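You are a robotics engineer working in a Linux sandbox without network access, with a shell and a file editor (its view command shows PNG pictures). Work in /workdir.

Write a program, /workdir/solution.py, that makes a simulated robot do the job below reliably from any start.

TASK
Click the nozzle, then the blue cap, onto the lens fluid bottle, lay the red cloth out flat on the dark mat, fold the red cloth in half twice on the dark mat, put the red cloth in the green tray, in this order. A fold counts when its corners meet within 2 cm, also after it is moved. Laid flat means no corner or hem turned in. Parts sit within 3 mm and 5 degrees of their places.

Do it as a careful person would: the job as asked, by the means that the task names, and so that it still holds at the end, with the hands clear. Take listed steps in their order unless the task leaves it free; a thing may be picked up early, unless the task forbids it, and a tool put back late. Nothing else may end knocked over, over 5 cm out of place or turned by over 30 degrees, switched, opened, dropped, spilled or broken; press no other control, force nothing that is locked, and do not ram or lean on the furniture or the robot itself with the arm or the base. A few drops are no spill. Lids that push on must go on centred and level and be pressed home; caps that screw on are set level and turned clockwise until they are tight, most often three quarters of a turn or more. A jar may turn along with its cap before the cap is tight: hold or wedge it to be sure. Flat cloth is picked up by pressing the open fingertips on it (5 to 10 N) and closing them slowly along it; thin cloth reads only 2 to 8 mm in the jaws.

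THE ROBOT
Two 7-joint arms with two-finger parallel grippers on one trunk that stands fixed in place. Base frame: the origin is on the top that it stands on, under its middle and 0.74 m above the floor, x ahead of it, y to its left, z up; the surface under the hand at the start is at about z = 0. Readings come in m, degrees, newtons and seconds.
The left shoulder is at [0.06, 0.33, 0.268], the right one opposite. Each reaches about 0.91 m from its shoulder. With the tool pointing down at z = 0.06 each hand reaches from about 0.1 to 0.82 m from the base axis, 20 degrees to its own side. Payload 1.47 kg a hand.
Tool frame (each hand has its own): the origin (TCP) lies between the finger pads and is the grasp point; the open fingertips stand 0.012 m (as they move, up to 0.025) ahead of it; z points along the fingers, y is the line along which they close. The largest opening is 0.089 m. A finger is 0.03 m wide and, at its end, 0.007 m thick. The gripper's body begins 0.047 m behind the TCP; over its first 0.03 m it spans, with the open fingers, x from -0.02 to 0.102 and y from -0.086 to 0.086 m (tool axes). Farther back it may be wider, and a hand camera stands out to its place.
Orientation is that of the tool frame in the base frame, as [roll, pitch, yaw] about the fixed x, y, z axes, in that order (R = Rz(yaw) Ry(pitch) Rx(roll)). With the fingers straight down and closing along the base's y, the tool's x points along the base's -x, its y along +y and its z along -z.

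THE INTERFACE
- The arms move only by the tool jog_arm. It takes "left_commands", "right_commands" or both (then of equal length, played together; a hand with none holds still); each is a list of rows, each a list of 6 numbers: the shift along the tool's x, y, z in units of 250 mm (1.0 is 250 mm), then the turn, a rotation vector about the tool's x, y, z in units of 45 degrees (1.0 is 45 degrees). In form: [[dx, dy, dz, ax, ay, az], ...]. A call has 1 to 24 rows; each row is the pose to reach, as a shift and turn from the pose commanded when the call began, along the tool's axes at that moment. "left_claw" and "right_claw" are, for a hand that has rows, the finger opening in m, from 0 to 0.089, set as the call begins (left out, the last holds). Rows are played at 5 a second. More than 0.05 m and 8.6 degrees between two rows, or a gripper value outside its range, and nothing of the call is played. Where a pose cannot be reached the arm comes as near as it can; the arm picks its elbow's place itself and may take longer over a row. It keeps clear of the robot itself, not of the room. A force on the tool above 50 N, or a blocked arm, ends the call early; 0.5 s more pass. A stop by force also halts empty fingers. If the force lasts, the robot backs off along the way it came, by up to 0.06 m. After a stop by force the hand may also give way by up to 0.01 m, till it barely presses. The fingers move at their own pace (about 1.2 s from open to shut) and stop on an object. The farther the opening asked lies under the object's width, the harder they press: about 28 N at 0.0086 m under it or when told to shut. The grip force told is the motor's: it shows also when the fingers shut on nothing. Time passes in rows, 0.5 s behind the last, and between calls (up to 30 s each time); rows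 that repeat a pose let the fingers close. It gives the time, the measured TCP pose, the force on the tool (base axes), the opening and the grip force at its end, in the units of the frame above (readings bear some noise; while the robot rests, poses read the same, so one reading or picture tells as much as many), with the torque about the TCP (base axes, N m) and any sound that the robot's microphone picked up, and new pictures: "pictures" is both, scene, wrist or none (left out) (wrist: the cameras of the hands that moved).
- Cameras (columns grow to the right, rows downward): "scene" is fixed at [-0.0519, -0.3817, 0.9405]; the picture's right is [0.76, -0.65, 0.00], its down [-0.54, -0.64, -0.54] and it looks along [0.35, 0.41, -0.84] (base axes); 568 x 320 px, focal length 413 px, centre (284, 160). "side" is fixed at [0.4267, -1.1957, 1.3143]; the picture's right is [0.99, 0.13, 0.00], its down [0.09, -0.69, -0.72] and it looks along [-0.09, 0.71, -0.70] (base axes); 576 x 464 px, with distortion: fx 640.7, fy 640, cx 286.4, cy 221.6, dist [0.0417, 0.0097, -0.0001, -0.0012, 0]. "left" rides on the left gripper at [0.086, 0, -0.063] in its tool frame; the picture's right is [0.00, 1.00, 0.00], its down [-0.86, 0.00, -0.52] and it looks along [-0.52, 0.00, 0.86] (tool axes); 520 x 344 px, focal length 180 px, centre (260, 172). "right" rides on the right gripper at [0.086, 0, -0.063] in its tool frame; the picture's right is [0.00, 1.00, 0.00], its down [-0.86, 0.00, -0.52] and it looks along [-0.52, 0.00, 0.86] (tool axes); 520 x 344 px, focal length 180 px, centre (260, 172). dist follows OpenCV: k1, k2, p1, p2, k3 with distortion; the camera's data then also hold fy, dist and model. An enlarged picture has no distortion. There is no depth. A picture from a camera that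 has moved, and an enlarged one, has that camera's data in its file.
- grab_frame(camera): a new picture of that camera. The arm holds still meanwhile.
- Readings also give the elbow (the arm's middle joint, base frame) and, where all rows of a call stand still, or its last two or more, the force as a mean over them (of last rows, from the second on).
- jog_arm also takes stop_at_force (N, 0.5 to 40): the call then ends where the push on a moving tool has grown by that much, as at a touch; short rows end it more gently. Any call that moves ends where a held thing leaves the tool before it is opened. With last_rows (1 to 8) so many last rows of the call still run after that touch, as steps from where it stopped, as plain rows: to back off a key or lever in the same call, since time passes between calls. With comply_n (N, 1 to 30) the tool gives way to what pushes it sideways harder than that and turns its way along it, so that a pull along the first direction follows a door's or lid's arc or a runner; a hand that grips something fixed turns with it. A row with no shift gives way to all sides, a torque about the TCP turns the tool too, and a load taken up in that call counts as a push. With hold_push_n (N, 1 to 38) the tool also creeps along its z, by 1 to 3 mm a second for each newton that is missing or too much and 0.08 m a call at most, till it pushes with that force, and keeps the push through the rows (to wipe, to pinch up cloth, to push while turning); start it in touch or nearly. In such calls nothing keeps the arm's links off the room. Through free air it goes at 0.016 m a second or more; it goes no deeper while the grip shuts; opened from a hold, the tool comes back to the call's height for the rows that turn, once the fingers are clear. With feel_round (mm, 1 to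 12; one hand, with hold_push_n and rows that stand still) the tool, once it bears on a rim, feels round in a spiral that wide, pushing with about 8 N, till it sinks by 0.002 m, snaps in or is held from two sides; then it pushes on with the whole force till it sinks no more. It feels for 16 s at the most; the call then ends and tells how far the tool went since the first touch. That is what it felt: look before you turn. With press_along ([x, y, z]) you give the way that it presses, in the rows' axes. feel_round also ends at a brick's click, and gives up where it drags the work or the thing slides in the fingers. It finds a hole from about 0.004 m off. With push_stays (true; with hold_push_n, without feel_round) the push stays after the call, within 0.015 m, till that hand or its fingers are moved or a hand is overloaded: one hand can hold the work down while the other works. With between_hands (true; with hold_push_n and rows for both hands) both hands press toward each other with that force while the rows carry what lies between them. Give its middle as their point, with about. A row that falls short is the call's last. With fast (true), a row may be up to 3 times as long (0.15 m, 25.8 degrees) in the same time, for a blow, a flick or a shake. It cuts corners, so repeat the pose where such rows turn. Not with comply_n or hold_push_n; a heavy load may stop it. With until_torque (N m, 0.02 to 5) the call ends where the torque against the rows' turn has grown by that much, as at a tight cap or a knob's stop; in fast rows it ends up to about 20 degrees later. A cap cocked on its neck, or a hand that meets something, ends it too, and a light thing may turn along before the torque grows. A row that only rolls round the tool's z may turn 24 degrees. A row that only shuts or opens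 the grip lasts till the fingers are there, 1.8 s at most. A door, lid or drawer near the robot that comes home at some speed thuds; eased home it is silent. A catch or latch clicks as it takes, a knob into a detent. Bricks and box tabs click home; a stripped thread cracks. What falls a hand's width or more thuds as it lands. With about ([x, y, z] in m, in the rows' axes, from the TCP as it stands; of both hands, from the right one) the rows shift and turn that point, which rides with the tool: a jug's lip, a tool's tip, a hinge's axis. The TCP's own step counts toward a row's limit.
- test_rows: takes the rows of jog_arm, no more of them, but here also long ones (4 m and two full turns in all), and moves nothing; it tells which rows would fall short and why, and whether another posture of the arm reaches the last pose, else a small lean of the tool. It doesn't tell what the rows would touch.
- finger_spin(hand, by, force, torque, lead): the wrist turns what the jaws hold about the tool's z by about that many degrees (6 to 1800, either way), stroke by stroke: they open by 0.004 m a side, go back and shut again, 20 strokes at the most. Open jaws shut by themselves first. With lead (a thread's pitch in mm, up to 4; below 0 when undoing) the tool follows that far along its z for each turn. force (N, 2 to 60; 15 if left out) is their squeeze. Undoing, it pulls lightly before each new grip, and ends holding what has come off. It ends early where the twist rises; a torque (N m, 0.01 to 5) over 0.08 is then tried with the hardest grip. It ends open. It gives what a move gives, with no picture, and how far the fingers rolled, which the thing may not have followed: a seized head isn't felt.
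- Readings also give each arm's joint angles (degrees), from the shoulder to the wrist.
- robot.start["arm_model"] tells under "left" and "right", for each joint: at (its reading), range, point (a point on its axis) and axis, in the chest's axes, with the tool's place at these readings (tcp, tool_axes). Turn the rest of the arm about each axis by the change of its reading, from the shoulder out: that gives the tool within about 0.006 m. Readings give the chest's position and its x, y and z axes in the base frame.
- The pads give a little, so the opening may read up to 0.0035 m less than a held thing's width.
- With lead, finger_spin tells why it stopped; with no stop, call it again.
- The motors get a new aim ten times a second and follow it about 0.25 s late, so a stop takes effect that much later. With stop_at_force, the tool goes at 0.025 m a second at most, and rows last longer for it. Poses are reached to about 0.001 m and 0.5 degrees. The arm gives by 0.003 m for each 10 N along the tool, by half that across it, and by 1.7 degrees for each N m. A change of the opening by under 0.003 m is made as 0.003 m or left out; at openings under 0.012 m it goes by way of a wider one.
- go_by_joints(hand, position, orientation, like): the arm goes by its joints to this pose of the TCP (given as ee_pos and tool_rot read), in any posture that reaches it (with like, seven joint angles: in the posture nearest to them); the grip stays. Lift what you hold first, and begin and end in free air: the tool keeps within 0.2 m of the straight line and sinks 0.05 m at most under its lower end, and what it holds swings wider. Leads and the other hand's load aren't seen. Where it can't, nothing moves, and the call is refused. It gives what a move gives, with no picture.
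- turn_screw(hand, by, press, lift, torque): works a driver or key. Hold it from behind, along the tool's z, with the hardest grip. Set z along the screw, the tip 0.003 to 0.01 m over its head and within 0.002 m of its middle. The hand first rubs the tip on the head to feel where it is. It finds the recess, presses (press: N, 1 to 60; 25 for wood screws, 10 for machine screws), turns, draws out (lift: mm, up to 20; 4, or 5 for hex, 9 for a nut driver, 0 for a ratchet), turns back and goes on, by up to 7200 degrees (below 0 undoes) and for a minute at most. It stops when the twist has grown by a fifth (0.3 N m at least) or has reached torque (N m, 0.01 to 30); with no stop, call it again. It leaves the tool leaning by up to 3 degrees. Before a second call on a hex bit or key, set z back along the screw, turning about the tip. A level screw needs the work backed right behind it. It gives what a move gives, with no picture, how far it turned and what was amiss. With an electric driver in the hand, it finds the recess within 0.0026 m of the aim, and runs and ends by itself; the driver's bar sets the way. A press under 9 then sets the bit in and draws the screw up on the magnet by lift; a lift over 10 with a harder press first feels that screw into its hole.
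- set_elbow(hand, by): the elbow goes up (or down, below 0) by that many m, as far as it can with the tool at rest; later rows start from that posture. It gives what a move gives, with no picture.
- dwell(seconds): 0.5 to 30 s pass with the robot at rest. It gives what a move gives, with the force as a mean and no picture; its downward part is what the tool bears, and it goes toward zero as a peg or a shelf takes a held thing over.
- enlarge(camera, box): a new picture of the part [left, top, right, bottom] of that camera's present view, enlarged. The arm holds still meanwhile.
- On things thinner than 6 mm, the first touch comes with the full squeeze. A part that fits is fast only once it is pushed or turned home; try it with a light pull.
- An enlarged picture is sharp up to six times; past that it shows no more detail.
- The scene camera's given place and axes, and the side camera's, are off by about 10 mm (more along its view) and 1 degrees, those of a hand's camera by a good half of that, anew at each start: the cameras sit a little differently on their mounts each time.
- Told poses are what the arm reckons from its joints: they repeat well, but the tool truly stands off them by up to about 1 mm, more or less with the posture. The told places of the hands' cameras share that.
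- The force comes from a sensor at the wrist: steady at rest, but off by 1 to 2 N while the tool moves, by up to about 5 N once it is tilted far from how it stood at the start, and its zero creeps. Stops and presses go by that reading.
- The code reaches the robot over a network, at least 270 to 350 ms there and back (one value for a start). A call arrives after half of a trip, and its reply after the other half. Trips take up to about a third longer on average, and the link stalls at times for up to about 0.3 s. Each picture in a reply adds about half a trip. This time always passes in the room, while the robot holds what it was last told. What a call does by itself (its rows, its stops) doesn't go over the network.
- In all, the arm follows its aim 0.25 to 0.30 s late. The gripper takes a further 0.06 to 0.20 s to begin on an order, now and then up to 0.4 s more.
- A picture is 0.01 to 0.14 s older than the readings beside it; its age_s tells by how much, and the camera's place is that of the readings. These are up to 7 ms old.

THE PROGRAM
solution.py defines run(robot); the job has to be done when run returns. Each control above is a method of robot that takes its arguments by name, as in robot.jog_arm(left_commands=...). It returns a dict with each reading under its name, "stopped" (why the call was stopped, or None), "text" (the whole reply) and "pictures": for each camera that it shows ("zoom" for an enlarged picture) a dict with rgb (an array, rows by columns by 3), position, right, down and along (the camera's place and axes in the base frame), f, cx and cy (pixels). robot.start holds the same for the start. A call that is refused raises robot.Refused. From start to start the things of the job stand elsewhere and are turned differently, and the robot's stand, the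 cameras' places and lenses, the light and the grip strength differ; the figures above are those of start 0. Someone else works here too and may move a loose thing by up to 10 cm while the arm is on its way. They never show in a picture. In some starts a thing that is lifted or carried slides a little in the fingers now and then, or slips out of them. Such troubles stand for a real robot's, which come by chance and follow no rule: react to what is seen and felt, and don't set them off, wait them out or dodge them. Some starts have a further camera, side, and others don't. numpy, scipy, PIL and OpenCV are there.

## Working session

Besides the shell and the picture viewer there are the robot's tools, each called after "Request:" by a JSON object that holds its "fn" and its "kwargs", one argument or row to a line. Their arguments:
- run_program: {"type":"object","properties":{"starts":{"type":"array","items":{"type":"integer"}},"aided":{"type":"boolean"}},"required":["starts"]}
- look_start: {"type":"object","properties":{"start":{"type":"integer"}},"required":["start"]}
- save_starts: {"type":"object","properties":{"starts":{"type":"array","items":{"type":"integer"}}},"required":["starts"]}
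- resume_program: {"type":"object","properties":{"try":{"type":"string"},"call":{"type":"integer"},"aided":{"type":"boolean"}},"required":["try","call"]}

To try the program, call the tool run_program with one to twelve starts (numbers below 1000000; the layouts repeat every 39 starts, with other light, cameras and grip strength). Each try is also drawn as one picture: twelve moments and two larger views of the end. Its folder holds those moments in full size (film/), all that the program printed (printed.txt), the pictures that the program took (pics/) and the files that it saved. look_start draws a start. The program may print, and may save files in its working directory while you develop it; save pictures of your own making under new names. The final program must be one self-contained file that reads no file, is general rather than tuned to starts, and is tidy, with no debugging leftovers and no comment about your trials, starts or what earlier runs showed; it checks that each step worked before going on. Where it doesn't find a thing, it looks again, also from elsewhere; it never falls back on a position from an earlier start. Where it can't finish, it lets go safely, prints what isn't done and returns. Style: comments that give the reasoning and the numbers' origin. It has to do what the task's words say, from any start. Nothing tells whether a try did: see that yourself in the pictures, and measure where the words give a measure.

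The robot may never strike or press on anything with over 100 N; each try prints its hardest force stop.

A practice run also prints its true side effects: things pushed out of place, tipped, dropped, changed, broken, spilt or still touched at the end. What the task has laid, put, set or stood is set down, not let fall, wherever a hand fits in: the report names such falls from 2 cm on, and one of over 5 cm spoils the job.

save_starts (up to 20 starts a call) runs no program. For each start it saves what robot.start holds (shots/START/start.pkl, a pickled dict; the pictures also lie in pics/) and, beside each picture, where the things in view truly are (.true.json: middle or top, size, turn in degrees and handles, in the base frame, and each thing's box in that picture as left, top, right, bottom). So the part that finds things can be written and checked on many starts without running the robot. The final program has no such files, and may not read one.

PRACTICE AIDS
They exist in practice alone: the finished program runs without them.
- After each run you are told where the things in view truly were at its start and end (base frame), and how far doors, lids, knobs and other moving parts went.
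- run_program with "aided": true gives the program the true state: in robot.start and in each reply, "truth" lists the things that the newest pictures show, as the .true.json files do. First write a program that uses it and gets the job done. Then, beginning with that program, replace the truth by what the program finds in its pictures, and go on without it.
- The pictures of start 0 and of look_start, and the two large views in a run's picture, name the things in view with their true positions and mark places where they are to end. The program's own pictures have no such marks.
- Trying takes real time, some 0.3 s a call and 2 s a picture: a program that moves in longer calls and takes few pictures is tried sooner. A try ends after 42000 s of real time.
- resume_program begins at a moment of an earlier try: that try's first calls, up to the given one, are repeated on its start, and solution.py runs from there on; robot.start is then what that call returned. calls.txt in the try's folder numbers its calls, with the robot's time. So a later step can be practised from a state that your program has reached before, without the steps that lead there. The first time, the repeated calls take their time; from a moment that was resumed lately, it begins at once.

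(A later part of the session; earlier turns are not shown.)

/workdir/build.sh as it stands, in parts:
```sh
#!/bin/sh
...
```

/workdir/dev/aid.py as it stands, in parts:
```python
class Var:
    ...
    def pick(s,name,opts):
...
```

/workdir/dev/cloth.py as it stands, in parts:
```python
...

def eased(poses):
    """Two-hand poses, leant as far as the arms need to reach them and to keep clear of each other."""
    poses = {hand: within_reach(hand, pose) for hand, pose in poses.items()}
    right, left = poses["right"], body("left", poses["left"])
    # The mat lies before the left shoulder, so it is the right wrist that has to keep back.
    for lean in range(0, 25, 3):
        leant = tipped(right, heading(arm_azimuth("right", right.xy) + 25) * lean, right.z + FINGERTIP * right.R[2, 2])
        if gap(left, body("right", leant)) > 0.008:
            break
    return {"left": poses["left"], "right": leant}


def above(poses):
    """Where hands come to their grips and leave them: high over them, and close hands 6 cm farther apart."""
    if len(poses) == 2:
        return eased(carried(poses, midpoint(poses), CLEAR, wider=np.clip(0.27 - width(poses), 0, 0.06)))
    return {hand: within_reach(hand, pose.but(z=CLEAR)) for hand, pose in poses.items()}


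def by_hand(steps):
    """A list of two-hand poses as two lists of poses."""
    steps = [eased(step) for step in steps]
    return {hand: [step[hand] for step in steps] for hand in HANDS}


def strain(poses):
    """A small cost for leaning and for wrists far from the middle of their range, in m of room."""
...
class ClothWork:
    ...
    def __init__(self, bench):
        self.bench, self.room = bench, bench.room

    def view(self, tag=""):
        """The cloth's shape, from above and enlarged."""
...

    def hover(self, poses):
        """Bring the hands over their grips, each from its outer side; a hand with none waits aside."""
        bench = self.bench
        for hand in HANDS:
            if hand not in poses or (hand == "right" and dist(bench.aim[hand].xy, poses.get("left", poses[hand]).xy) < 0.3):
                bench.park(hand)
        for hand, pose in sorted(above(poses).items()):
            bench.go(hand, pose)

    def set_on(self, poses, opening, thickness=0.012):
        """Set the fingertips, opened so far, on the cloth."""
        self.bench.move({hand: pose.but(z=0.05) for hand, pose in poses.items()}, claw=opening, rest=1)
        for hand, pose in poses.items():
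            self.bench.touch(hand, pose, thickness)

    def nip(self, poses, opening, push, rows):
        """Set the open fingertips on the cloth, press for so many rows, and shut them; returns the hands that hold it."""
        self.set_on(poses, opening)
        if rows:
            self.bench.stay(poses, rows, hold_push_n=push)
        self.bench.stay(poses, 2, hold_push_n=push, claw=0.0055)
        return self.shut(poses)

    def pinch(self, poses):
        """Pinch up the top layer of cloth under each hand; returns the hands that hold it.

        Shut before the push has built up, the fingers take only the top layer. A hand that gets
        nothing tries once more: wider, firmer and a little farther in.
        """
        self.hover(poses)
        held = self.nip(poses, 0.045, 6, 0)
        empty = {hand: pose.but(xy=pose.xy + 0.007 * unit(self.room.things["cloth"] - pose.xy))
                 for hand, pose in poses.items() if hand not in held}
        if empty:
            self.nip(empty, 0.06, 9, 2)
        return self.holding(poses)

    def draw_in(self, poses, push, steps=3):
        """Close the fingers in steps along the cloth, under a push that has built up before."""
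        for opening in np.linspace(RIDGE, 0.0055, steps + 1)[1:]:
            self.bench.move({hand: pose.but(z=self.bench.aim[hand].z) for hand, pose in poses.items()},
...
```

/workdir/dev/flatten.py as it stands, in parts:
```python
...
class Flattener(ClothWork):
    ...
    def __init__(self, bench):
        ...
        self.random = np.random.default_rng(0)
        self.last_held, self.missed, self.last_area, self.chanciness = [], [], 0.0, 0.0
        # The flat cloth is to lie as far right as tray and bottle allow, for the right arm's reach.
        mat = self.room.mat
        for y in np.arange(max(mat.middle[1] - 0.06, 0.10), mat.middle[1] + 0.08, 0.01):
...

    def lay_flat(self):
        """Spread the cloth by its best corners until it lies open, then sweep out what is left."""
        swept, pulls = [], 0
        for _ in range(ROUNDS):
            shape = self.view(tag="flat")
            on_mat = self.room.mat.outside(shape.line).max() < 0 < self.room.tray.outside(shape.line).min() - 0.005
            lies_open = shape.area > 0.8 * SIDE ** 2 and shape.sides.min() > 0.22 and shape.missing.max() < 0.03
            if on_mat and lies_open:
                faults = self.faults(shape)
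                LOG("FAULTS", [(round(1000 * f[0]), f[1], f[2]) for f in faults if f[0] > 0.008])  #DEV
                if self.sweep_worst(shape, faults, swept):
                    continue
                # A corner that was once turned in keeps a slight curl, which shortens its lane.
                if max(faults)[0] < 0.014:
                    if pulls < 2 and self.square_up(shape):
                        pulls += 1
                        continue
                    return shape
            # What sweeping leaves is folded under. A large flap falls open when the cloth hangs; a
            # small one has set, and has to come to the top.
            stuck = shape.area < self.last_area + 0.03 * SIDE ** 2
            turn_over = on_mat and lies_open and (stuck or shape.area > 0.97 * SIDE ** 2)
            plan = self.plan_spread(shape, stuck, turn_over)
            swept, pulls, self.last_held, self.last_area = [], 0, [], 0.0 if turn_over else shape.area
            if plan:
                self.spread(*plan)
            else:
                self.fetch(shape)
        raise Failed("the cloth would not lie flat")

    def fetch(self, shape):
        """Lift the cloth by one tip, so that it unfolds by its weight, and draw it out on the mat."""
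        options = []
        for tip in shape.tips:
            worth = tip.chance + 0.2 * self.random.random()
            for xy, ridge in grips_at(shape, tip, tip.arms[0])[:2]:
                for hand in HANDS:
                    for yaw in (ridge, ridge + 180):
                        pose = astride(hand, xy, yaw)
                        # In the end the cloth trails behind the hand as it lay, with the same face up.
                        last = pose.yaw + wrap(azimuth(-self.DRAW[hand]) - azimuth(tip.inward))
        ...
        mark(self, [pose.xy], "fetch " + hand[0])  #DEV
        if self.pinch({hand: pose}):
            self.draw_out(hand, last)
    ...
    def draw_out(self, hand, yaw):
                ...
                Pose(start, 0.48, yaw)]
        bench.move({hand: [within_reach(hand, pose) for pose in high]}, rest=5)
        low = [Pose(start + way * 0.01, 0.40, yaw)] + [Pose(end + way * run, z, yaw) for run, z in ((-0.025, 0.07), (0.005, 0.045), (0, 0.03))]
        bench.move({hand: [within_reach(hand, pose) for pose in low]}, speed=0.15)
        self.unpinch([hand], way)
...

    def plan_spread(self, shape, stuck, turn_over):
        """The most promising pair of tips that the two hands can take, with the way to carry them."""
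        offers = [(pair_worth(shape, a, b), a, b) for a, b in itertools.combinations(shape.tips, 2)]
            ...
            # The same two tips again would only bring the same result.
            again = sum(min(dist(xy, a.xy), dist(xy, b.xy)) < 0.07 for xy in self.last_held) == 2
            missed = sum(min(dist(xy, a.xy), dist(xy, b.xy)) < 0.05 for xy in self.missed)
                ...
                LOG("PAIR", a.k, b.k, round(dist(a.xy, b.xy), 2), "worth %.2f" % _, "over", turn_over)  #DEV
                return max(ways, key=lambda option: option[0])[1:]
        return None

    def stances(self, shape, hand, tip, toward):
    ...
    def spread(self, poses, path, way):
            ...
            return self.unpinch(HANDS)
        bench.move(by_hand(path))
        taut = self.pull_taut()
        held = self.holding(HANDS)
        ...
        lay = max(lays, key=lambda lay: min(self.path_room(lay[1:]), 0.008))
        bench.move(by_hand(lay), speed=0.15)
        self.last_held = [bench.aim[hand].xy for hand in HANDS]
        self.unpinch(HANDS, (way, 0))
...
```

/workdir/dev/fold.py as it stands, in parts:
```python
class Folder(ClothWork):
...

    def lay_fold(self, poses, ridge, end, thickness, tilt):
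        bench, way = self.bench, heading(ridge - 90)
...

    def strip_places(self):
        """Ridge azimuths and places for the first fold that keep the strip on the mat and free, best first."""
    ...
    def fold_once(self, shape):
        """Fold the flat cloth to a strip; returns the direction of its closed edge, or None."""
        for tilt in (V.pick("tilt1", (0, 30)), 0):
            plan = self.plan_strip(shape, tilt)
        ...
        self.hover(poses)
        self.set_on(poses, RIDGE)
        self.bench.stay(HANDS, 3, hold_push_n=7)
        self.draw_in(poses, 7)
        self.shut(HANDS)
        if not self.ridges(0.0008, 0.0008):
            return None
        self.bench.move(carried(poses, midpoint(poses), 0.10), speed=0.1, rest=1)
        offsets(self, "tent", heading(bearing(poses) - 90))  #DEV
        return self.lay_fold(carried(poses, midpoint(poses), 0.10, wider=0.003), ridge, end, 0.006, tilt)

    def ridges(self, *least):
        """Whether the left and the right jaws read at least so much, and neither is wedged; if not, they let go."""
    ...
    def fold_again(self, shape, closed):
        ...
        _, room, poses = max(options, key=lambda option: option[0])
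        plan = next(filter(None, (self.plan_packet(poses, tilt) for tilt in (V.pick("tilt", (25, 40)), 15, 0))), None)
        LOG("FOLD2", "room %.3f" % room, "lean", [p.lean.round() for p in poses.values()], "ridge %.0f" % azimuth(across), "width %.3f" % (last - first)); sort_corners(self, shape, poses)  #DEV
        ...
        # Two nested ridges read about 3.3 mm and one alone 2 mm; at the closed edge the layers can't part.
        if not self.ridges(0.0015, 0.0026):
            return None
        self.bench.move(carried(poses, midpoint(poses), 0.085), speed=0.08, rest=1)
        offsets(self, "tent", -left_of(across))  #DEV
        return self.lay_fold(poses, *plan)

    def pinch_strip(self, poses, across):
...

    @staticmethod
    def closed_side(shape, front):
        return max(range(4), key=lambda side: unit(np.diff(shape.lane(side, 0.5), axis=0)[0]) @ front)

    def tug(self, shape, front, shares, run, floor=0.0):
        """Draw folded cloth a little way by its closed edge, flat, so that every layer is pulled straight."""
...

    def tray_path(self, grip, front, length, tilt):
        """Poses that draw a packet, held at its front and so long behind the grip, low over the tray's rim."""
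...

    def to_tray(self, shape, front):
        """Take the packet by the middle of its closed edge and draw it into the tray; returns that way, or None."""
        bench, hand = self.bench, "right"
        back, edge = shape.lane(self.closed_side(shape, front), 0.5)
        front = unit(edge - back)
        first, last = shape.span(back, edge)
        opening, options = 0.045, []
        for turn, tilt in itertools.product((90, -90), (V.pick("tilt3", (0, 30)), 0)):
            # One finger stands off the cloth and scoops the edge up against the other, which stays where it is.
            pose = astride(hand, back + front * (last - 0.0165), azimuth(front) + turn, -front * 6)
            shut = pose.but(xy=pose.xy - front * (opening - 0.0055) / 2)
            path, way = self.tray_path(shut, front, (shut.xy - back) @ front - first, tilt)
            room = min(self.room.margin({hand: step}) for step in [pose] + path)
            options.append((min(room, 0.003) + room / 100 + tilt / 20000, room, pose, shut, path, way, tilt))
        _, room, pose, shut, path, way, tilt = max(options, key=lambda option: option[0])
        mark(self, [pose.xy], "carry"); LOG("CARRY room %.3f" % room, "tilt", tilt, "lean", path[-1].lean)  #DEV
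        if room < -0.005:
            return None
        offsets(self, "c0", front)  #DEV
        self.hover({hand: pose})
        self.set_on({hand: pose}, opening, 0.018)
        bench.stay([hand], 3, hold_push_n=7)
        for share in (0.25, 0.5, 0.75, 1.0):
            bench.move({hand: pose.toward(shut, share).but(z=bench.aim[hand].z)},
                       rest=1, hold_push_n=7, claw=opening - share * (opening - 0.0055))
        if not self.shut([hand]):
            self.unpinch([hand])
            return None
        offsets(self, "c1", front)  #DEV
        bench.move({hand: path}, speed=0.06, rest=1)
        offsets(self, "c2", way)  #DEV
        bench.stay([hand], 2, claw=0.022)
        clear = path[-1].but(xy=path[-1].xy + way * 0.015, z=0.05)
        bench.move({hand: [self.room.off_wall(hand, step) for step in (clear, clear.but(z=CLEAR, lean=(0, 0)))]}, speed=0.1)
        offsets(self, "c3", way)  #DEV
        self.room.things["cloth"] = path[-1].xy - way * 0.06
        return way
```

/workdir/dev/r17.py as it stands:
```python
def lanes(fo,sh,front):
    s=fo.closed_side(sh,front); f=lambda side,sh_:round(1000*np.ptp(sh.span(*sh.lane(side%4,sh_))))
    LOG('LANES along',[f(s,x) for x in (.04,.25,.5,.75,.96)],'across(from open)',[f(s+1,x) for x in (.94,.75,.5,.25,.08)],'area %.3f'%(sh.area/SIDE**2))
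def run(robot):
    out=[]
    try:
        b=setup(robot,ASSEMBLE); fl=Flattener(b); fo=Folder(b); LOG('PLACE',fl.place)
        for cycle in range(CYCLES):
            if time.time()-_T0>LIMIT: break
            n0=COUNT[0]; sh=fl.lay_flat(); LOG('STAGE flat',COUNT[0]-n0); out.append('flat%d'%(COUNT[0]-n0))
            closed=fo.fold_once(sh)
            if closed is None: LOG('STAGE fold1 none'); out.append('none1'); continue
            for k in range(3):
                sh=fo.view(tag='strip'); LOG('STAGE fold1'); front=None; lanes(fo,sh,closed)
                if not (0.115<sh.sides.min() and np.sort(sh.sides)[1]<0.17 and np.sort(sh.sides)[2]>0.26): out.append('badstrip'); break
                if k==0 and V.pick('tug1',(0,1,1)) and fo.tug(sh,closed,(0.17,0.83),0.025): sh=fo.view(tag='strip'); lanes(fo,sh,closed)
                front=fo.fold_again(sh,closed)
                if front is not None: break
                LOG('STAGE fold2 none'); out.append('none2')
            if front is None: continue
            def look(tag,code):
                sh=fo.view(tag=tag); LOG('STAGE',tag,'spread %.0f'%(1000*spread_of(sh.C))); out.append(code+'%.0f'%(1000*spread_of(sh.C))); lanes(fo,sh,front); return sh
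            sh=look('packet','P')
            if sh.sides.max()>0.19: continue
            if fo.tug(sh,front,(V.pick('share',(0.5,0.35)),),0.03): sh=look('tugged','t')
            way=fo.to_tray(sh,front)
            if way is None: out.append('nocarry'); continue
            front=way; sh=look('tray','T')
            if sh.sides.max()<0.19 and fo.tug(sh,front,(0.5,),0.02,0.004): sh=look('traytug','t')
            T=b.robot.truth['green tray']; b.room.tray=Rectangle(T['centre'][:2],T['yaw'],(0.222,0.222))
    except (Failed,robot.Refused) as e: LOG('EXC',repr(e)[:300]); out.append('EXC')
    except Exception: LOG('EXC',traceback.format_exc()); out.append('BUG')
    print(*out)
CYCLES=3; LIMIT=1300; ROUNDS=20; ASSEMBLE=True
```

```bash
cd /workdir && python3 - <<'EOF'
def sub(f,a,b):
    s=open(f).read(); assert s.count(a)==1,(f,a,s.count(a)); open(f,'w').write(s.replace(a,b))
def cut(f,a,b,new):
    s=open(f).read(); i=s.index(a); j=s.index(b,i) if b else len(s); open(f,'w').write(s[:i]+new+s[j:])
f='dev/cloth.py'
cut(f,'def eased(','def above(','''def eased(poses):
    """The poses, leant as far as the arms need to reach them and to keep clear of each other."""
    poses = {hand: within_reach(hand, pose) for hand, pose in poses.items()}
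    if len(poses) < 2:
        return poses
    # It is the wrist of the arm that is stretched out the more that can keep back.
    hand = "right" if arm_radius("right", poses["right"].xy) > arm_radius("left", poses["left"].xy) - 0.15 else "left"
    pose, other = poses[hand], body(OTHER[hand], poses[OTHER[hand]])
    way = heading(arm_azimuth(hand, pose.xy) + (25 if hand == "right" else -10))
    for lean in range(0, 25, 3):
        leant = tipped(pose, way * lean, pose.z + FINGERTIP * pose.R[2, 2])
        if gap(other, body(hand, leant)) > (0.008 if hand == "right" else 0.025):
            break
    return {**poses, hand: leant}


''')
cut(f,'def by_hand(','def strain(','''def by_hand(steps):
    """A list of steps, each with a pose for every hand at work, as a list of poses for each hand."""
    steps = [eased(step) for step in steps]
    return {hand: [step[hand] for step in steps] for hand in steps[0]}


''')
sub(f,'''        self.bench, self.room = bench, bench.room
''','''        self.bench, self.room = bench, bench.room
        self.trail = []
''')
cut(f,'    def hover(','    def nip(','''    def hover(self, poses):
        """Bring the hands over their grips, first the one with the freer way; a hand with none waits aside."""
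        bench, over = self.bench, above(poses)

        def room(hand):
            return gap(body(hand, over[hand]), body(OTHER[hand], bench.aim[OTHER[hand]]))

        for hand in HANDS:
            if hand not in poses or (len(poses) == 2 and max(map(room, HANDS)) < 0.08):
                bench.park(hand)
        if not all(bench.go(hand, over[hand]) for hand in sorted(over, key=room, reverse=True)):
            raise Setback("a hand could not get over the cloth")

    def set_on(self, poses, opening, thickness=0.012):
        """Set the fingertips, opened so far, on the cloth."""
        low = {hand: pose.but(z=0.05) for hand, pose in poses.items()}
        self.bench.move(low, claw=opening, rest=1)
        if self.shortfall(low) > 0.008:
            self.withdraw(poses)
            raise Setback("a hand could not get down to the cloth")
        for hand, pose in poses.items():
            self.bench.touch(hand, pose, thickness)
        self.trail = [{hand: self.bench.aim[hand].but(z=0.05) for hand in HANDS}]

    def shortfall(self, poses):
        return max(dist(self.bench.aim[hand].p, pose.p) for hand, pose in poses.items())

    def carry(self, steps, **options):
        """Take the held cloth through these steps. If the arms can't, it goes back the way it came and is let go."""
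        self.bench.move(by_hand(steps), **options)
        off = [self.shortfall(eased(step)) for step in steps]
        if off[-1] < 0.012:
            self.trail += steps
            return
        back = [{hand: step[hand] for hand in steps[0]} for step in self.trail + steps[:int(np.argmin(off))]][::-1]
        self.bench.move(by_hand(back), speed=0.12)
        self.unpinch(list(steps[0]))
        raise Setback("the arms could not go all the way with the cloth")

''')
sub(f,'''        self.hover(poses)
        held = self.nip''','''        held = self.nip''')
f='dev/flatten.py'
sub(f,'''            shape = self.view(tag="flat")
            on_mat''','''            shape = self.view(tag="flat")
            on_mat''')
cut(f,'    def lay_flat(','    def fetch(','''    def lay_flat(self):
        """Spread the cloth by its best corners until it lies open, then sweep out what is left."""
        self.swept, self.pulls = [], 0
        for _ in range(ROUNDS):
            shape = self.view(tag="flat")
            try:
                if not self.improve(shape):
                    return shape
            except Setback as setback:
                print("Trying again:", setback)
        raise Failed("the cloth would not lie flat")

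    def improve(self, shape):
        """Do the one thing that the cloth needs most. False if it lies flat already."""
        on_mat = self.room.mat.outside(shape.line).max() < 0 < self.room.tray.outside(shape.line).min() - 0.005
        lies_open = shape.area > 0.8 * SIDE ** 2 and shape.sides.min() > 0.22 and shape.missing.max() < 0.03
        if on_mat and lies_open:
            faults = self.faults(shape)
            LOG("FAULTS", [(round(1000 * f[0]), f[1], f[2]) for f in faults if f[0] > 0.008])  #DEV
            if self.sweep_worst(shape, faults, self.swept):
                return True
            # A corner that was once turned in keeps a slight curl, which shortens its lane.
            if max(faults)[0] < 0.014:
                self.pulls += 1
                return self.pulls <= 2 and self.square_up(shape)
        # What sweeping leaves is folded under. A large flap falls open when the cloth hangs; a
        # small one has set, and has to come to the top.
        stuck = shape.area < self.last_area + 0.03 * SIDE ** 2
        turn_over = on_mat and lies_open and (stuck or shape.area > 0.97 * SIDE ** 2)
        plans = self.plan_spread(shape, stuck, turn_over, self.last_held)
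        self.swept, self.pulls, self.last_held, self.last_area = [], 0, [], 0.0 if turn_over else shape.area
        for poses, path, way in itertools.islice(plans, 3):
            if self.feasible(poses, path):
                self.spread(poses, path, way)
                return True
        self.fetch(shape)
        return True

    def feasible(self, poses, path):
        """Bring the hands over their grips, and ask the robot whether it could go on from there."""
        try:
            self.hover(poses)
        except Setback:
            return False
        return self.bench.can_go({hand: [poses[hand]] + steps for hand, steps in by_hand(path).items()})

''')
sub(f,'''        self.last_held, self.missed, self.last_area, self.chanciness = [], [], 0.0, 0.0
''','''        self.last_held, self.missed, self.last_area, self.chanciness = [], [], 0.0, 0.0
        self.swept, self.pulls = [], 0
''')
sub(f,'''        if self.pinch({hand: pose}):''','''        self.hover({hand: pose})
        if self.pinch({hand: pose}):''')
sub(f,'''        bench.move({hand: [within_reach(hand, pose) for pose in high]}, rest=5)''','''        self.carry([{hand: pose} for pose in high], rest=5)''')
sub(f,'''        bench.move({hand: [within_reach(hand, pose) for pose in low]}, speed=0.15)''','''        self.carry([{hand: pose} for pose in low], speed=0.15)''')
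sub(f,'''    def plan_spread(self, shape, stuck, turn_over):
        """The most promising pair of tips that the two hands can take, with the way to carry them."""''','''    def plan_spread(self, shape, stuck, turn_over, last_held):
        """Grips on pairs of tips that the two hands can take, with the way to carry them; the most promising first."""''')
sub(f,"for xy in self.last_held) == 2","for xy in last_held) == 2")
sub(f,'''                return max(ways, key=lambda option: option[0])[1:]
        return None
''','''                yield max(ways, key=lambda option: option[0])[1:]
''')
sub(f,"        bench.move(by_hand(path))\n","        self.carry(path)\n")
sub(f,"        bench.move(by_hand(lay), speed=0.15)\n","        self.carry(lay, speed=0.15)\n")

f='dev/fold.py'
cut(f,'    def lay_fold(','    def strip_places(','''    def lay_fold(self, poses, ridge, end, thickness, tilt, stand=False):
        bench, way = self.bench, heading(ridge - 90)
        hang, lay, brush = self.fold_path(poses, ridge, end, thickness, tilt)
        self.carry(hang + lay[:1], speed=0.1, turn=25, rest=3)
        offsets(self, "hung", way)  #DEV
        self.carry(lay[1:], speed=0.12, turn=30, rest=1)
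        offsets(self, "laid", way); peek(self, "laid")  #DEV
        if stand:
            up = {hand: tipped(pose, way * tilt, thickness - 0.002) for hand, pose in lay[-1].items()}
            bench.move(by_hand([up]), turn=30, rest=1)
            bench.stay(HANDS, 2, claw=0.03)
            peek(self, "open")  #DEV
            self.withdraw(HANDS)
        else:
            bench.stay(HANDS, 2, claw=0.022)
            bench.move(by_hand([brush, carried(brush, midpoint(brush), 0.09)]), speed=0.08)
            bench.move(above(carried(hang[-1], midpoint(brush) - way * 0.04, CLEAR)))
        offsets(self, "released", way)  #DEV
        self.room.things["cloth"] = end - way * SIDE / 4
        return way

''')
sub(f,'for tilt in (V.pick("tilt1", (0, 30)), 0):','for tilt in (35, 20, 0):')
sub(f,'''        self.set_on(poses, RIDGE)
        self.bench.stay(HANDS, 3, hold_push_n=7)
        self.draw_in(poses, 7)
        self.shut(HANDS)
        if not self.ridges(0.0008, 0.0008):
            return None
        self.bench.move(carried(poses, midpoint(poses), 0.10), speed=0.1, rest=1)
''','''        self.set_on(poses, RIDGE)
        self.raise_ridge(poses, 7, 3)
        self.shut(HANDS)
        if not self.ridges(0.0008, 0.0008):
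            return None
        self.carry([carried(poses, midpoint(poses), 0.10)], speed=0.1, rest=1)
''')
sub(f,'''    def ridges(self''','''    def raise_ridge(self, poses, push, steps):
        """Hands that stand on the cloth press and close on it. One that gets nothing tries again, more firmly."""
        bench = self.bench
        for more in (0, 5, 10):
            if more:
                bench.shift(poses, up=0.015)
                self.set_on(poses, RIDGE + 0.002)
            bench.stay(poses, 3, hold_push_n=push + more)
            self.draw_in(poses, push + more, steps)
            bench.stay(poses, claw=0.0)
            LOG("RAISE", more, [(h, bench.opening(h)) for h in poses])  #DEV
            poses = {hand: pose for hand, pose in poses.items() if hand not in self.holding(poses)}
            if not poses:
                break

    def ridges(self''')
sub(f,'''for tilt in (V.pick("tilt", (25, 40)), 15, 0)''','''for tilt in (40, 25, 15, 0)''')
sub(f,'''        if not self.ridges(0.0015, 0.0026):
            return None
        self.bench.move(carried(poses, midpoint(poses), 0.085), speed=0.08, rest=1)
        offsets(self, "tent", -left_of(across))  #DEV
        return self.lay_fold(poses, *plan)
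''','''        offsets(self, "z50", -left_of(across)); peek(self, "z50")  #DEV
        if not self.ridges(0.0008, 0.0008):
            return None
        self.carry([carried(poses, midpoint(poses), 0.085)], speed=0.08, rest=1)
        offsets(self, "tent", -left_of(across)); peek(self, "tent")  #DEV
        return self.lay_fold(poses, *plan, V.pick("stand", (False, True)))
''')
cut(f,'''        bench = self.bench
        self.hover(poses)
        self.set_on(poses, RIDGE)
        bench.stay(["right"], 3''','    @staticmethod\n    def closed_side','''        bench = self.bench
        push, taut = V.pick("p2", ((9, 0), (9, 1), (16, 0), (16, 1), (16, 1)))
        self.hover(poses)
        self.set_on(poses, RIDGE)
        bench.stay(["right"], 3, hold_push_n=push)
        self.raise_ridge({"left": poses["left"]}, 8, 2)
        bench.shift(["left"], up=0.025, speed=0.05, stop_at_force=2.5)
        bench.shift(["left"], across * 0.015, speed=0.01, stop_at_force=2)
        for opening in np.linspace(RIDGE, 0.0055, 4)[1:]:
            if taut:
                bench.shift(["left"], across * (0.002 if opening > 0.03 else 0.001), rest=1)
            offsets(self, "step", -left_of(across)); peek(self, "step%.0f" % (1000 * opening))  #DEV
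            bench.move({"right": poses["right"].but(z=bench.aim["right"].z)}, rest=1, hold_push_n=push, claw=opening)
        bench.stay(["right"], claw=0.0)
        bench.move({hand: pose.but(z=0.05) for hand, pose in poses.items()}, speed=0.06, rest=1)
        LOG("PINCH", [(h, bench.opening(h), bench.reading[h + "_grasp_force"]) for h in HANDS])  #DEV

''')
cut(f,'    def tug(','    def tray_path(','')
cut(f,'    def to_tray(',None,'''    def to_tray(self, shape, front):
        """Take the packet by the middle of its closed edge and draw it into the tray; returns that way, or None."""
        bench, hand = self.bench, "right"
        back, edge = shape.lane(self.closed_side(shape, front), 0.5)
        front = unit(edge - back)
        first, last = shape.span(back, edge)
        how, inset = V.pick("grasp", (("free", 0.018), ("pin", 0.012)) if V.now["stand"] else (("pin", 0.018), ("pin", 0.013)))
        opening, options = 0.03, []
        for turn, tilt in itertools.product((90, -90), (35, 20, 0)):
            # One finger stands off the cloth and scoops the edge up against the other, which stays where it is.
            pose = astride(hand, back + front * (last - inset + opening / 2), azimuth(front) + turn, -front * (10 if how == "pin" else 0))
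            shut = pose.but(xy=pose.xy - front * ((opening - 0.0055) / 2 if how == "pin" else 0.003))
            path, way = self.tray_path(shut, front, (shut.xy - back) @ front - first, tilt)
            room = min(self.room.margin({hand: step}) for step in [pose] + path)
            options.append((min(room, 0.003) + room / 100 + tilt / 20000, room, pose, shut, path, way, tilt))
        _, room, pose, shut, path, way, tilt = max(options, key=lambda option: option[0])
        mark(self, [pose.xy], "carry"); LOG("CARRY room %.3f" % room, "tilt", tilt, "lean", path[-1].lean)  #DEV
        if room < -0.005:
            return None
        offsets(self, "c0", front)  #DEV
        self.hover({hand: pose})
        if how == "pin":
            self.set_on({hand: pose}, opening, 0.018)
            bench.stay([hand], 2, hold_push_n=4)
            peek(self, "g0")  #DEV
            for share in (0.5, 1.0):
                bench.move({hand: pose.toward(shut, share).but(z=bench.aim[hand].z)},
                           rest=1, hold_push_n=4, claw=opening - share * (opening - 0.0055))
                peek(self, "g%.0f" % (2 * share))  #DEV
        else:
            bench.move({hand: pose.but(z=0.06)}, claw=opening + 0.008)
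            bench.move({hand: pose.but(z=FINGERTIP + 0.009)}, speed=0.05, rest=1)
            self.trail = [{hand: pose.but(z=0.05)}]
            peek(self, "g0")  #DEV
            bench.move({hand: shut.but(z=FINGERTIP + 0.009)}, rest=3, claw=0.0055)
            peek(self, "g2")  #DEV
        if not self.shut([hand]):
            self.unpinch([hand])
            return None
        offsets(self, "c1", front); peek(self, "c1")  #DEV
        self.carry([{hand: step} for step in path], speed=0.06, rest=1)
        offsets(self, "c2", way); peek(self, "c2")  #DEV
        bench.stay([hand], 2, claw=0.022)
        clear = path[-1].but(xy=path[-1].xy + way * 0.02, z=path[-1].z + 0.002)
        bench.move({hand: [self.room.off_wall(hand, step) for step in (clear, clear.but(z=CLEAR, lean=(0, 0)))]}, speed=0.1)
        offsets(self, "c3", way)  #DEV
        self.room.things["cloth"] = path[-1].xy - way * 0.06
        return way
''')
open('dev/aid3.py','a').write('''def peek(w,tag,hand='right'):
    if ORDER[1]!=2: return
    b=w.bench; pic=b.picture(hand); pose=b.measured(hand)
    box=pose.p+np.array(list(itertools.product((0.015,),(-0.055,0.055),(-0.012,0.075))))@pose.R.T
    z=b.close_up(hand,pic,box,0); PEEK[0]+=1; cv2.imwrite(f'p_{PEEK[0]:03d}_{tag}.jpg',z.rgb[:,:,::-1])
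    DATA.append(dict(tag='peek_'+tag,n=PEEK[0],pic=z.data,mount=b.mounts[hand],truth=b.robot.truth['red cloth'],pose=(pose.p,pose.R)))
PEEK=[0]
''')
open('dev/r18.py','w').write('''def lanes(fo,sh,front):
    s=fo.closed_side(sh,front); f=lambda side,sh_:round(1000*np.ptp(sh.span(*sh.lane(side%4,sh_))))
    LOG('LANES along',[f(s,x) for x in (.04,.25,.5,.75,.96)],'across(from open)',[f(s+1,x) for x in (.94,.75,.5,.25,.08)],'area %.3f'%(sh.area/SIDE**2))
def cycle(b,fl,fo,out):
    n0=COUNT[0]; sh=fl.lay_flat(); LOG('STAGE flat',COUNT[0]-n0); out.append('flat%d'%(COUNT[0]-n0))
    closed=fo.fold_once(sh)
    if closed is None: LOG('STAGE fold1 none'); out.append('none1'); return
    for k in range(2):
        sh=fo.view(tag='strip'); LOG('STAGE fold1'); front=None; lanes(fo,sh,closed)
        if not (0.115<sh.sides.min() and np.sort(sh.sides)[1]<0.17 and np.sort(sh.sides)[2]>0.26): out.append('badstrip'); return
        front=fo.fold_again(sh,closed)
        if front is not None: break
        LOG('STAGE fold2 none'); out.append('none2')
    if front is None: return
    def look(tag,code):
        sh=fo.view(tag=tag); LOG('STAGE',tag,'spread %.0f'%(1000*spread_of(sh.C))); out.append(code+'%.0f'%(1000*spread_of(sh.C))); lanes(fo,sh,front); return sh
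    for k in range(2):
        sh=look('packet','P')
        if sh.sides.max()>0.2: return
        way=fo.to_tray(sh,front)
        if way is not None: break
        out.append('nocarry'); V.now['stand']=False
    else: return
    front=way; sh=look('tray','T')
    T=b.robot.truth['green tray']; b.room.tray=Rectangle(T['centre'][:2],T['yaw'],(0.222,0.222))
def run(robot):
    out=[]
    try:
        b=setup(robot,ASSEMBLE); fl=Flattener(b); fo=Folder(b); LOG('PLACE',fl.place)
        for n in range(CYCLES):
            if time.time()-_T0>LIMIT: break
            try: cycle(b,fl,fo,out)
            except Setback as e: LOG('SETBACK',e); out.append('setback')
    except (Failed,robot.Refused) as e: LOG('EXC',repr(e)[:300]); out.append('EXC')
    except Exception: LOG('EXC',traceback.format_exc()); out.append('BUG')
    pickle.dump(DATA,open('data.pkl','wb')); print(*out)
CYCLES=2; LIMIT=1100; ROUNDS=16; ASSEMBLE=False
''')
EOF
cat tools/dry.py; cat tools/common.py
```

```text
import sys,json,glob,time,os,pickle,collections
os.chdir('/tmp'); g={}; exec(open('/workdir/solution.py').read(),g); globals().update(g)
out=[]; g['LOG']=lambda *a:out.append(' '.join(map(str,a)))
for n in ('mark','offsets','sort_corners','keep'): g[n]=lambda *a,**k:None
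g['DEEP']=0.04
class Dry(Bench):
    def __init__(s,start):
        T={}
        for f in glob.glob(f'/workdir/shots/{start%39}/pics/*.true.json'):
            for t in json.load(open(f))['things']: T[t['name']]=t
        r=s.room=Room(); r.mat=Rectangle(T['dark mat']['top'][:2],0,(0.45,0.5)); r.tray=Rectangle(T['green tray']['centre'][:2],T['green tray']['yaw'],(0.222,0.222)); r.things=dict(bottle=np.array(T['lens fluid bottle']['centre'][:2]),cloth=0)
        s.parking={'left':Pose((0.26,max(0.48,r.mat.middle[1]+0.36)),0.28,10),'right':Pose((0.33,-0.27),0.30,0)}; s.aim=dict(s.parking); s.worst=1; s.reading=collections.defaultdict(float)
    def play(s,paths,claw=None,**o):
        for i in range(0,len(next(iter(paths.values()))),2):
            m=s.room.margin({**s.aim,**{h:p[i] for h,p in paths.items()}})
            if m<s.worst: s.worst=m; s.at={h:(p[i].p.round(2),round(p[i].yaw)) for h,p in paths.items()}
        for h,p in paths.items(): s.aim[h]=p[-1]
        return True
    def go(s,h,p): s.aim[h]=p
    def touch(s,h,p,t=0): s.aim[h]=p
    def opening(s,h): return 0.003
if __name__=='__main__':
  for f in sorted(glob.glob('/workdir/runs/%s*/data.pkl'%sys.argv[1])):
    st=int(f.split('start')[1].split('/')[0]); row=[]
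    for d in pickle.load(open(f,'rb')):
        if 'mid' not in d: continue
        b=Dry(st); sh=find_cloth(Picture(d['pic'],d['mount']),b.room.mat,d['mid'],0.26); C=np.array(d['truth']['own_corners'])
        for t in sh.tips: q=np.linalg.norm(C[:,:2]-t.xy,axis=1); t.k=int(np.argmin(q)) if q.min()<0.011 else None
        b=Dry(st); fl=Flattener(b); fo=Folder(b); out.clear(); t0=time.time()
        if d['tag']=='strip': r=('t' if fo.tug(sh,heading(35),(.17,.83),.025) else '-')+('F2' if fo.fold_again(sh,heading(35)) is not None else 'noF2')
        elif d['tag']=='packet': r=('t' if fo.tug(sh,heading(-60),(.5,),.03) else '-')+('T'+[l for l in out if l.startswith('CARRY')][0][10:] if fo.to_tray(sh,heading(-60)) is not None else 'noT')
        elif d['tag']=='tray': r='tt' if fo.tug(sh,heading(-60),(.5,),.02,.004) else 'nott'
        elif d['tag']=='flat':
            it=iter([sh]); fl.view=lambda tag:next(it)
            try: fl.lay_flat(); r='F1' if fo.fold_once(sh) is not None else 'noF1'
            except StopIteration:
                p=[l for l in out if l.startswith(('PAIR','SWEEP'))]; r=('sw' if p[-1].startswith('SW') else 'p'+''.join(x[0] for x in p[-1].split()[1:3])+('o' if 'True' in p[-1] else '')) if p else 'fetch'
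        else: continue
        row.append('%.2f:%s%s%s'%(d['truth']['lies_open'],r,'{%d}'%(time.time()-t0) if time.time()-t0>4 else '','(%d)'%(b.worst*1000) if b.worst<-0.005 else ''))
        if b.worst<-0.008 and len(sys.argv)>2: print('    ',row[-1],b.at)
    print(st,*row)
import json,glob,os,pickle,sys,numpy as np,cv2
def load(*parts):
    g={}
    exec(''.join(open(f'/workdir/dev/{p}.py').read() for p in parts),g); return g
def truth(s):
    T={}
    for f in glob.glob(f'/workdir/shots/{int(s)%39}/pics/*.true.json'):
        for q in json.load(open(f))['things']: T.setdefault(q['name'],q)
    return T
def pic(f):
    d=json.load(open(f[:-4]+'.json')); d={k:(np.array(v) if isinstance(v,list) else v) for k,v in d.items()}; d['rgb']=cv2.imread(f)[:,:,::-1].copy(); return d
def surveys():
    for d in sorted(glob.glob('/workdir/runs/0[123]*')):
        if not os.path.exists(d+'/calib.pkl'): continue
        fs=[f for f in sorted(glob.glob(d+'/pics/0*_right.png')) if not os.path.basename(f).startswith('000')][:3]
        if len(fs)==3: yield d,int(d.split('start')[-1]),pickle.load(open(d+'/calib.pkl','rb'))[:4],fs
```

```bash
cd /workdir && python3 - <<'EOF'
s=open('tools/dry.py').read()
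s=s.replace("('mark','offsets','sort_corners','keep')","('mark','offsets','sort_corners','keep','peek')")
s=s.replace("def go(s,h,p): s.aim[h]=p","def go(s,h,p): s.aim[h]=p; return True\n    def can_go(s,g): return True")
s=s.replace("('t' if fo.tug(sh,heading(35),(.17,.83),.025) else '-')+","").replace("('t' if fo.tug(sh,heading(-60),(.5,),.03) else '-')+","")
s=s.replace("        elif d['tag']=='tray': r='tt' if fo.tug(sh,heading(-60),(.5,),.02,.004) else 'nott'\n","")
s=s.replace("out.clear();","out.clear(); V.now['stand']=True;")
s=s.replace("row.append(","if len(row)>8 and r[0] in 'ps': continue\n        row.append(",1)
open('tools/dry.py','w').write(s)
EOF
./build.sh motion vision space clothsee things bench assemble cloth flatten fold devtools aid aid2 aid3 r18 && time python3 tools/dry.py 044 2>&1 | tail -20
```

```text
1 0.29:p3h 0.43:p30 0.62:p32 0.79:p01 0.81:p12 0.92:sw 0.96:sw 0.97:sw 0.99:F1 0.52:F2 0.52:F2 0.48:F2 0.46:F2
10 0.31:p3h(-6) 0.63:p30 0.92:sw 0.93:sw 0.95:sw 0.96:sw 0.98:F1 0.51:F2 0.52:F2 0.50:F2 0.26:T 0.003 tilt 35 lean [16.6182 32.3408]
13 0.31:p3h 0.54:p32 0.97:F1 0.51:F2 0.51:F2 0.49:F2 0.25:T 0.004 tilt 0 lean [27.  0.]
15 0.31:p3h 0.66:p01 0.82:sw 0.83:sw 0.84:sw 0.83:sw 0.89:sw 0.91:sw 0.94:sw 0.96:F1 0.51:F2 0.51:F2 0.50:F2 0.50:F2 0.26:T 0.005 tilt 35 lean [-3.2327 25.2542]
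17 0.30:p2h(-18) 0.26:pNN 0.27:pNN 0.27:pNN 0.27:pN2 0.31:pN2 0.72:p23 0.93:sw 0.96:F1 0.51:F2 0.26:T 0.004 tilt 35 lean [ 8.0573 32.519 ]
20 0.31:p3h 0.50:p32 0.83:p01 0.95:sw 0.97:sw 0.99:F1 0.52:F2 0.52:F2 0.26:T 0.004 tilt 35 lean [ 0.7366 31.9618]
24 0.31:p3h 0.53:p02(-7) 0.67:p23(-5) 0.94:sw 0.97:F1
27 0.27:p3h 0.32:p3h 0.40:p32 0.92:sw 0.95:sw 0.97:F1 0.50:F2 0.50:F2 0.48:F2 0.26:T 0.003 tilt 35 lean [-0.4322 32.7176]
31 0.27:pN2 0.27:p1h 0.55:p01 0.75:p01 0.77:p01 0.34:p0h 0.37:p0h 0.32:p02 0.33:p0N
5 0.28:p3h 0.29:p3h 0.30:p2h 0.72:p01 0.88:sw 0.92:p23 0.88:sw 0.90:sw 0.91:sw
8 0.31:p3h 0.39:p32 0.97:sw 0.98:sw 0.99:F1 0.52:F2 0.50:F2 0.49:F2
9 0.32:p3h 0.34:p2h 0.61:p12 0.95:sw 0.96:sw 1.00:F1 0.51:F2 0.51:F2 0.27:T 0.005 tilt 20 lean [21.4875 18.098 ]
real	1m15.949s
user	1m11.311s
sys	0m1.554s
```

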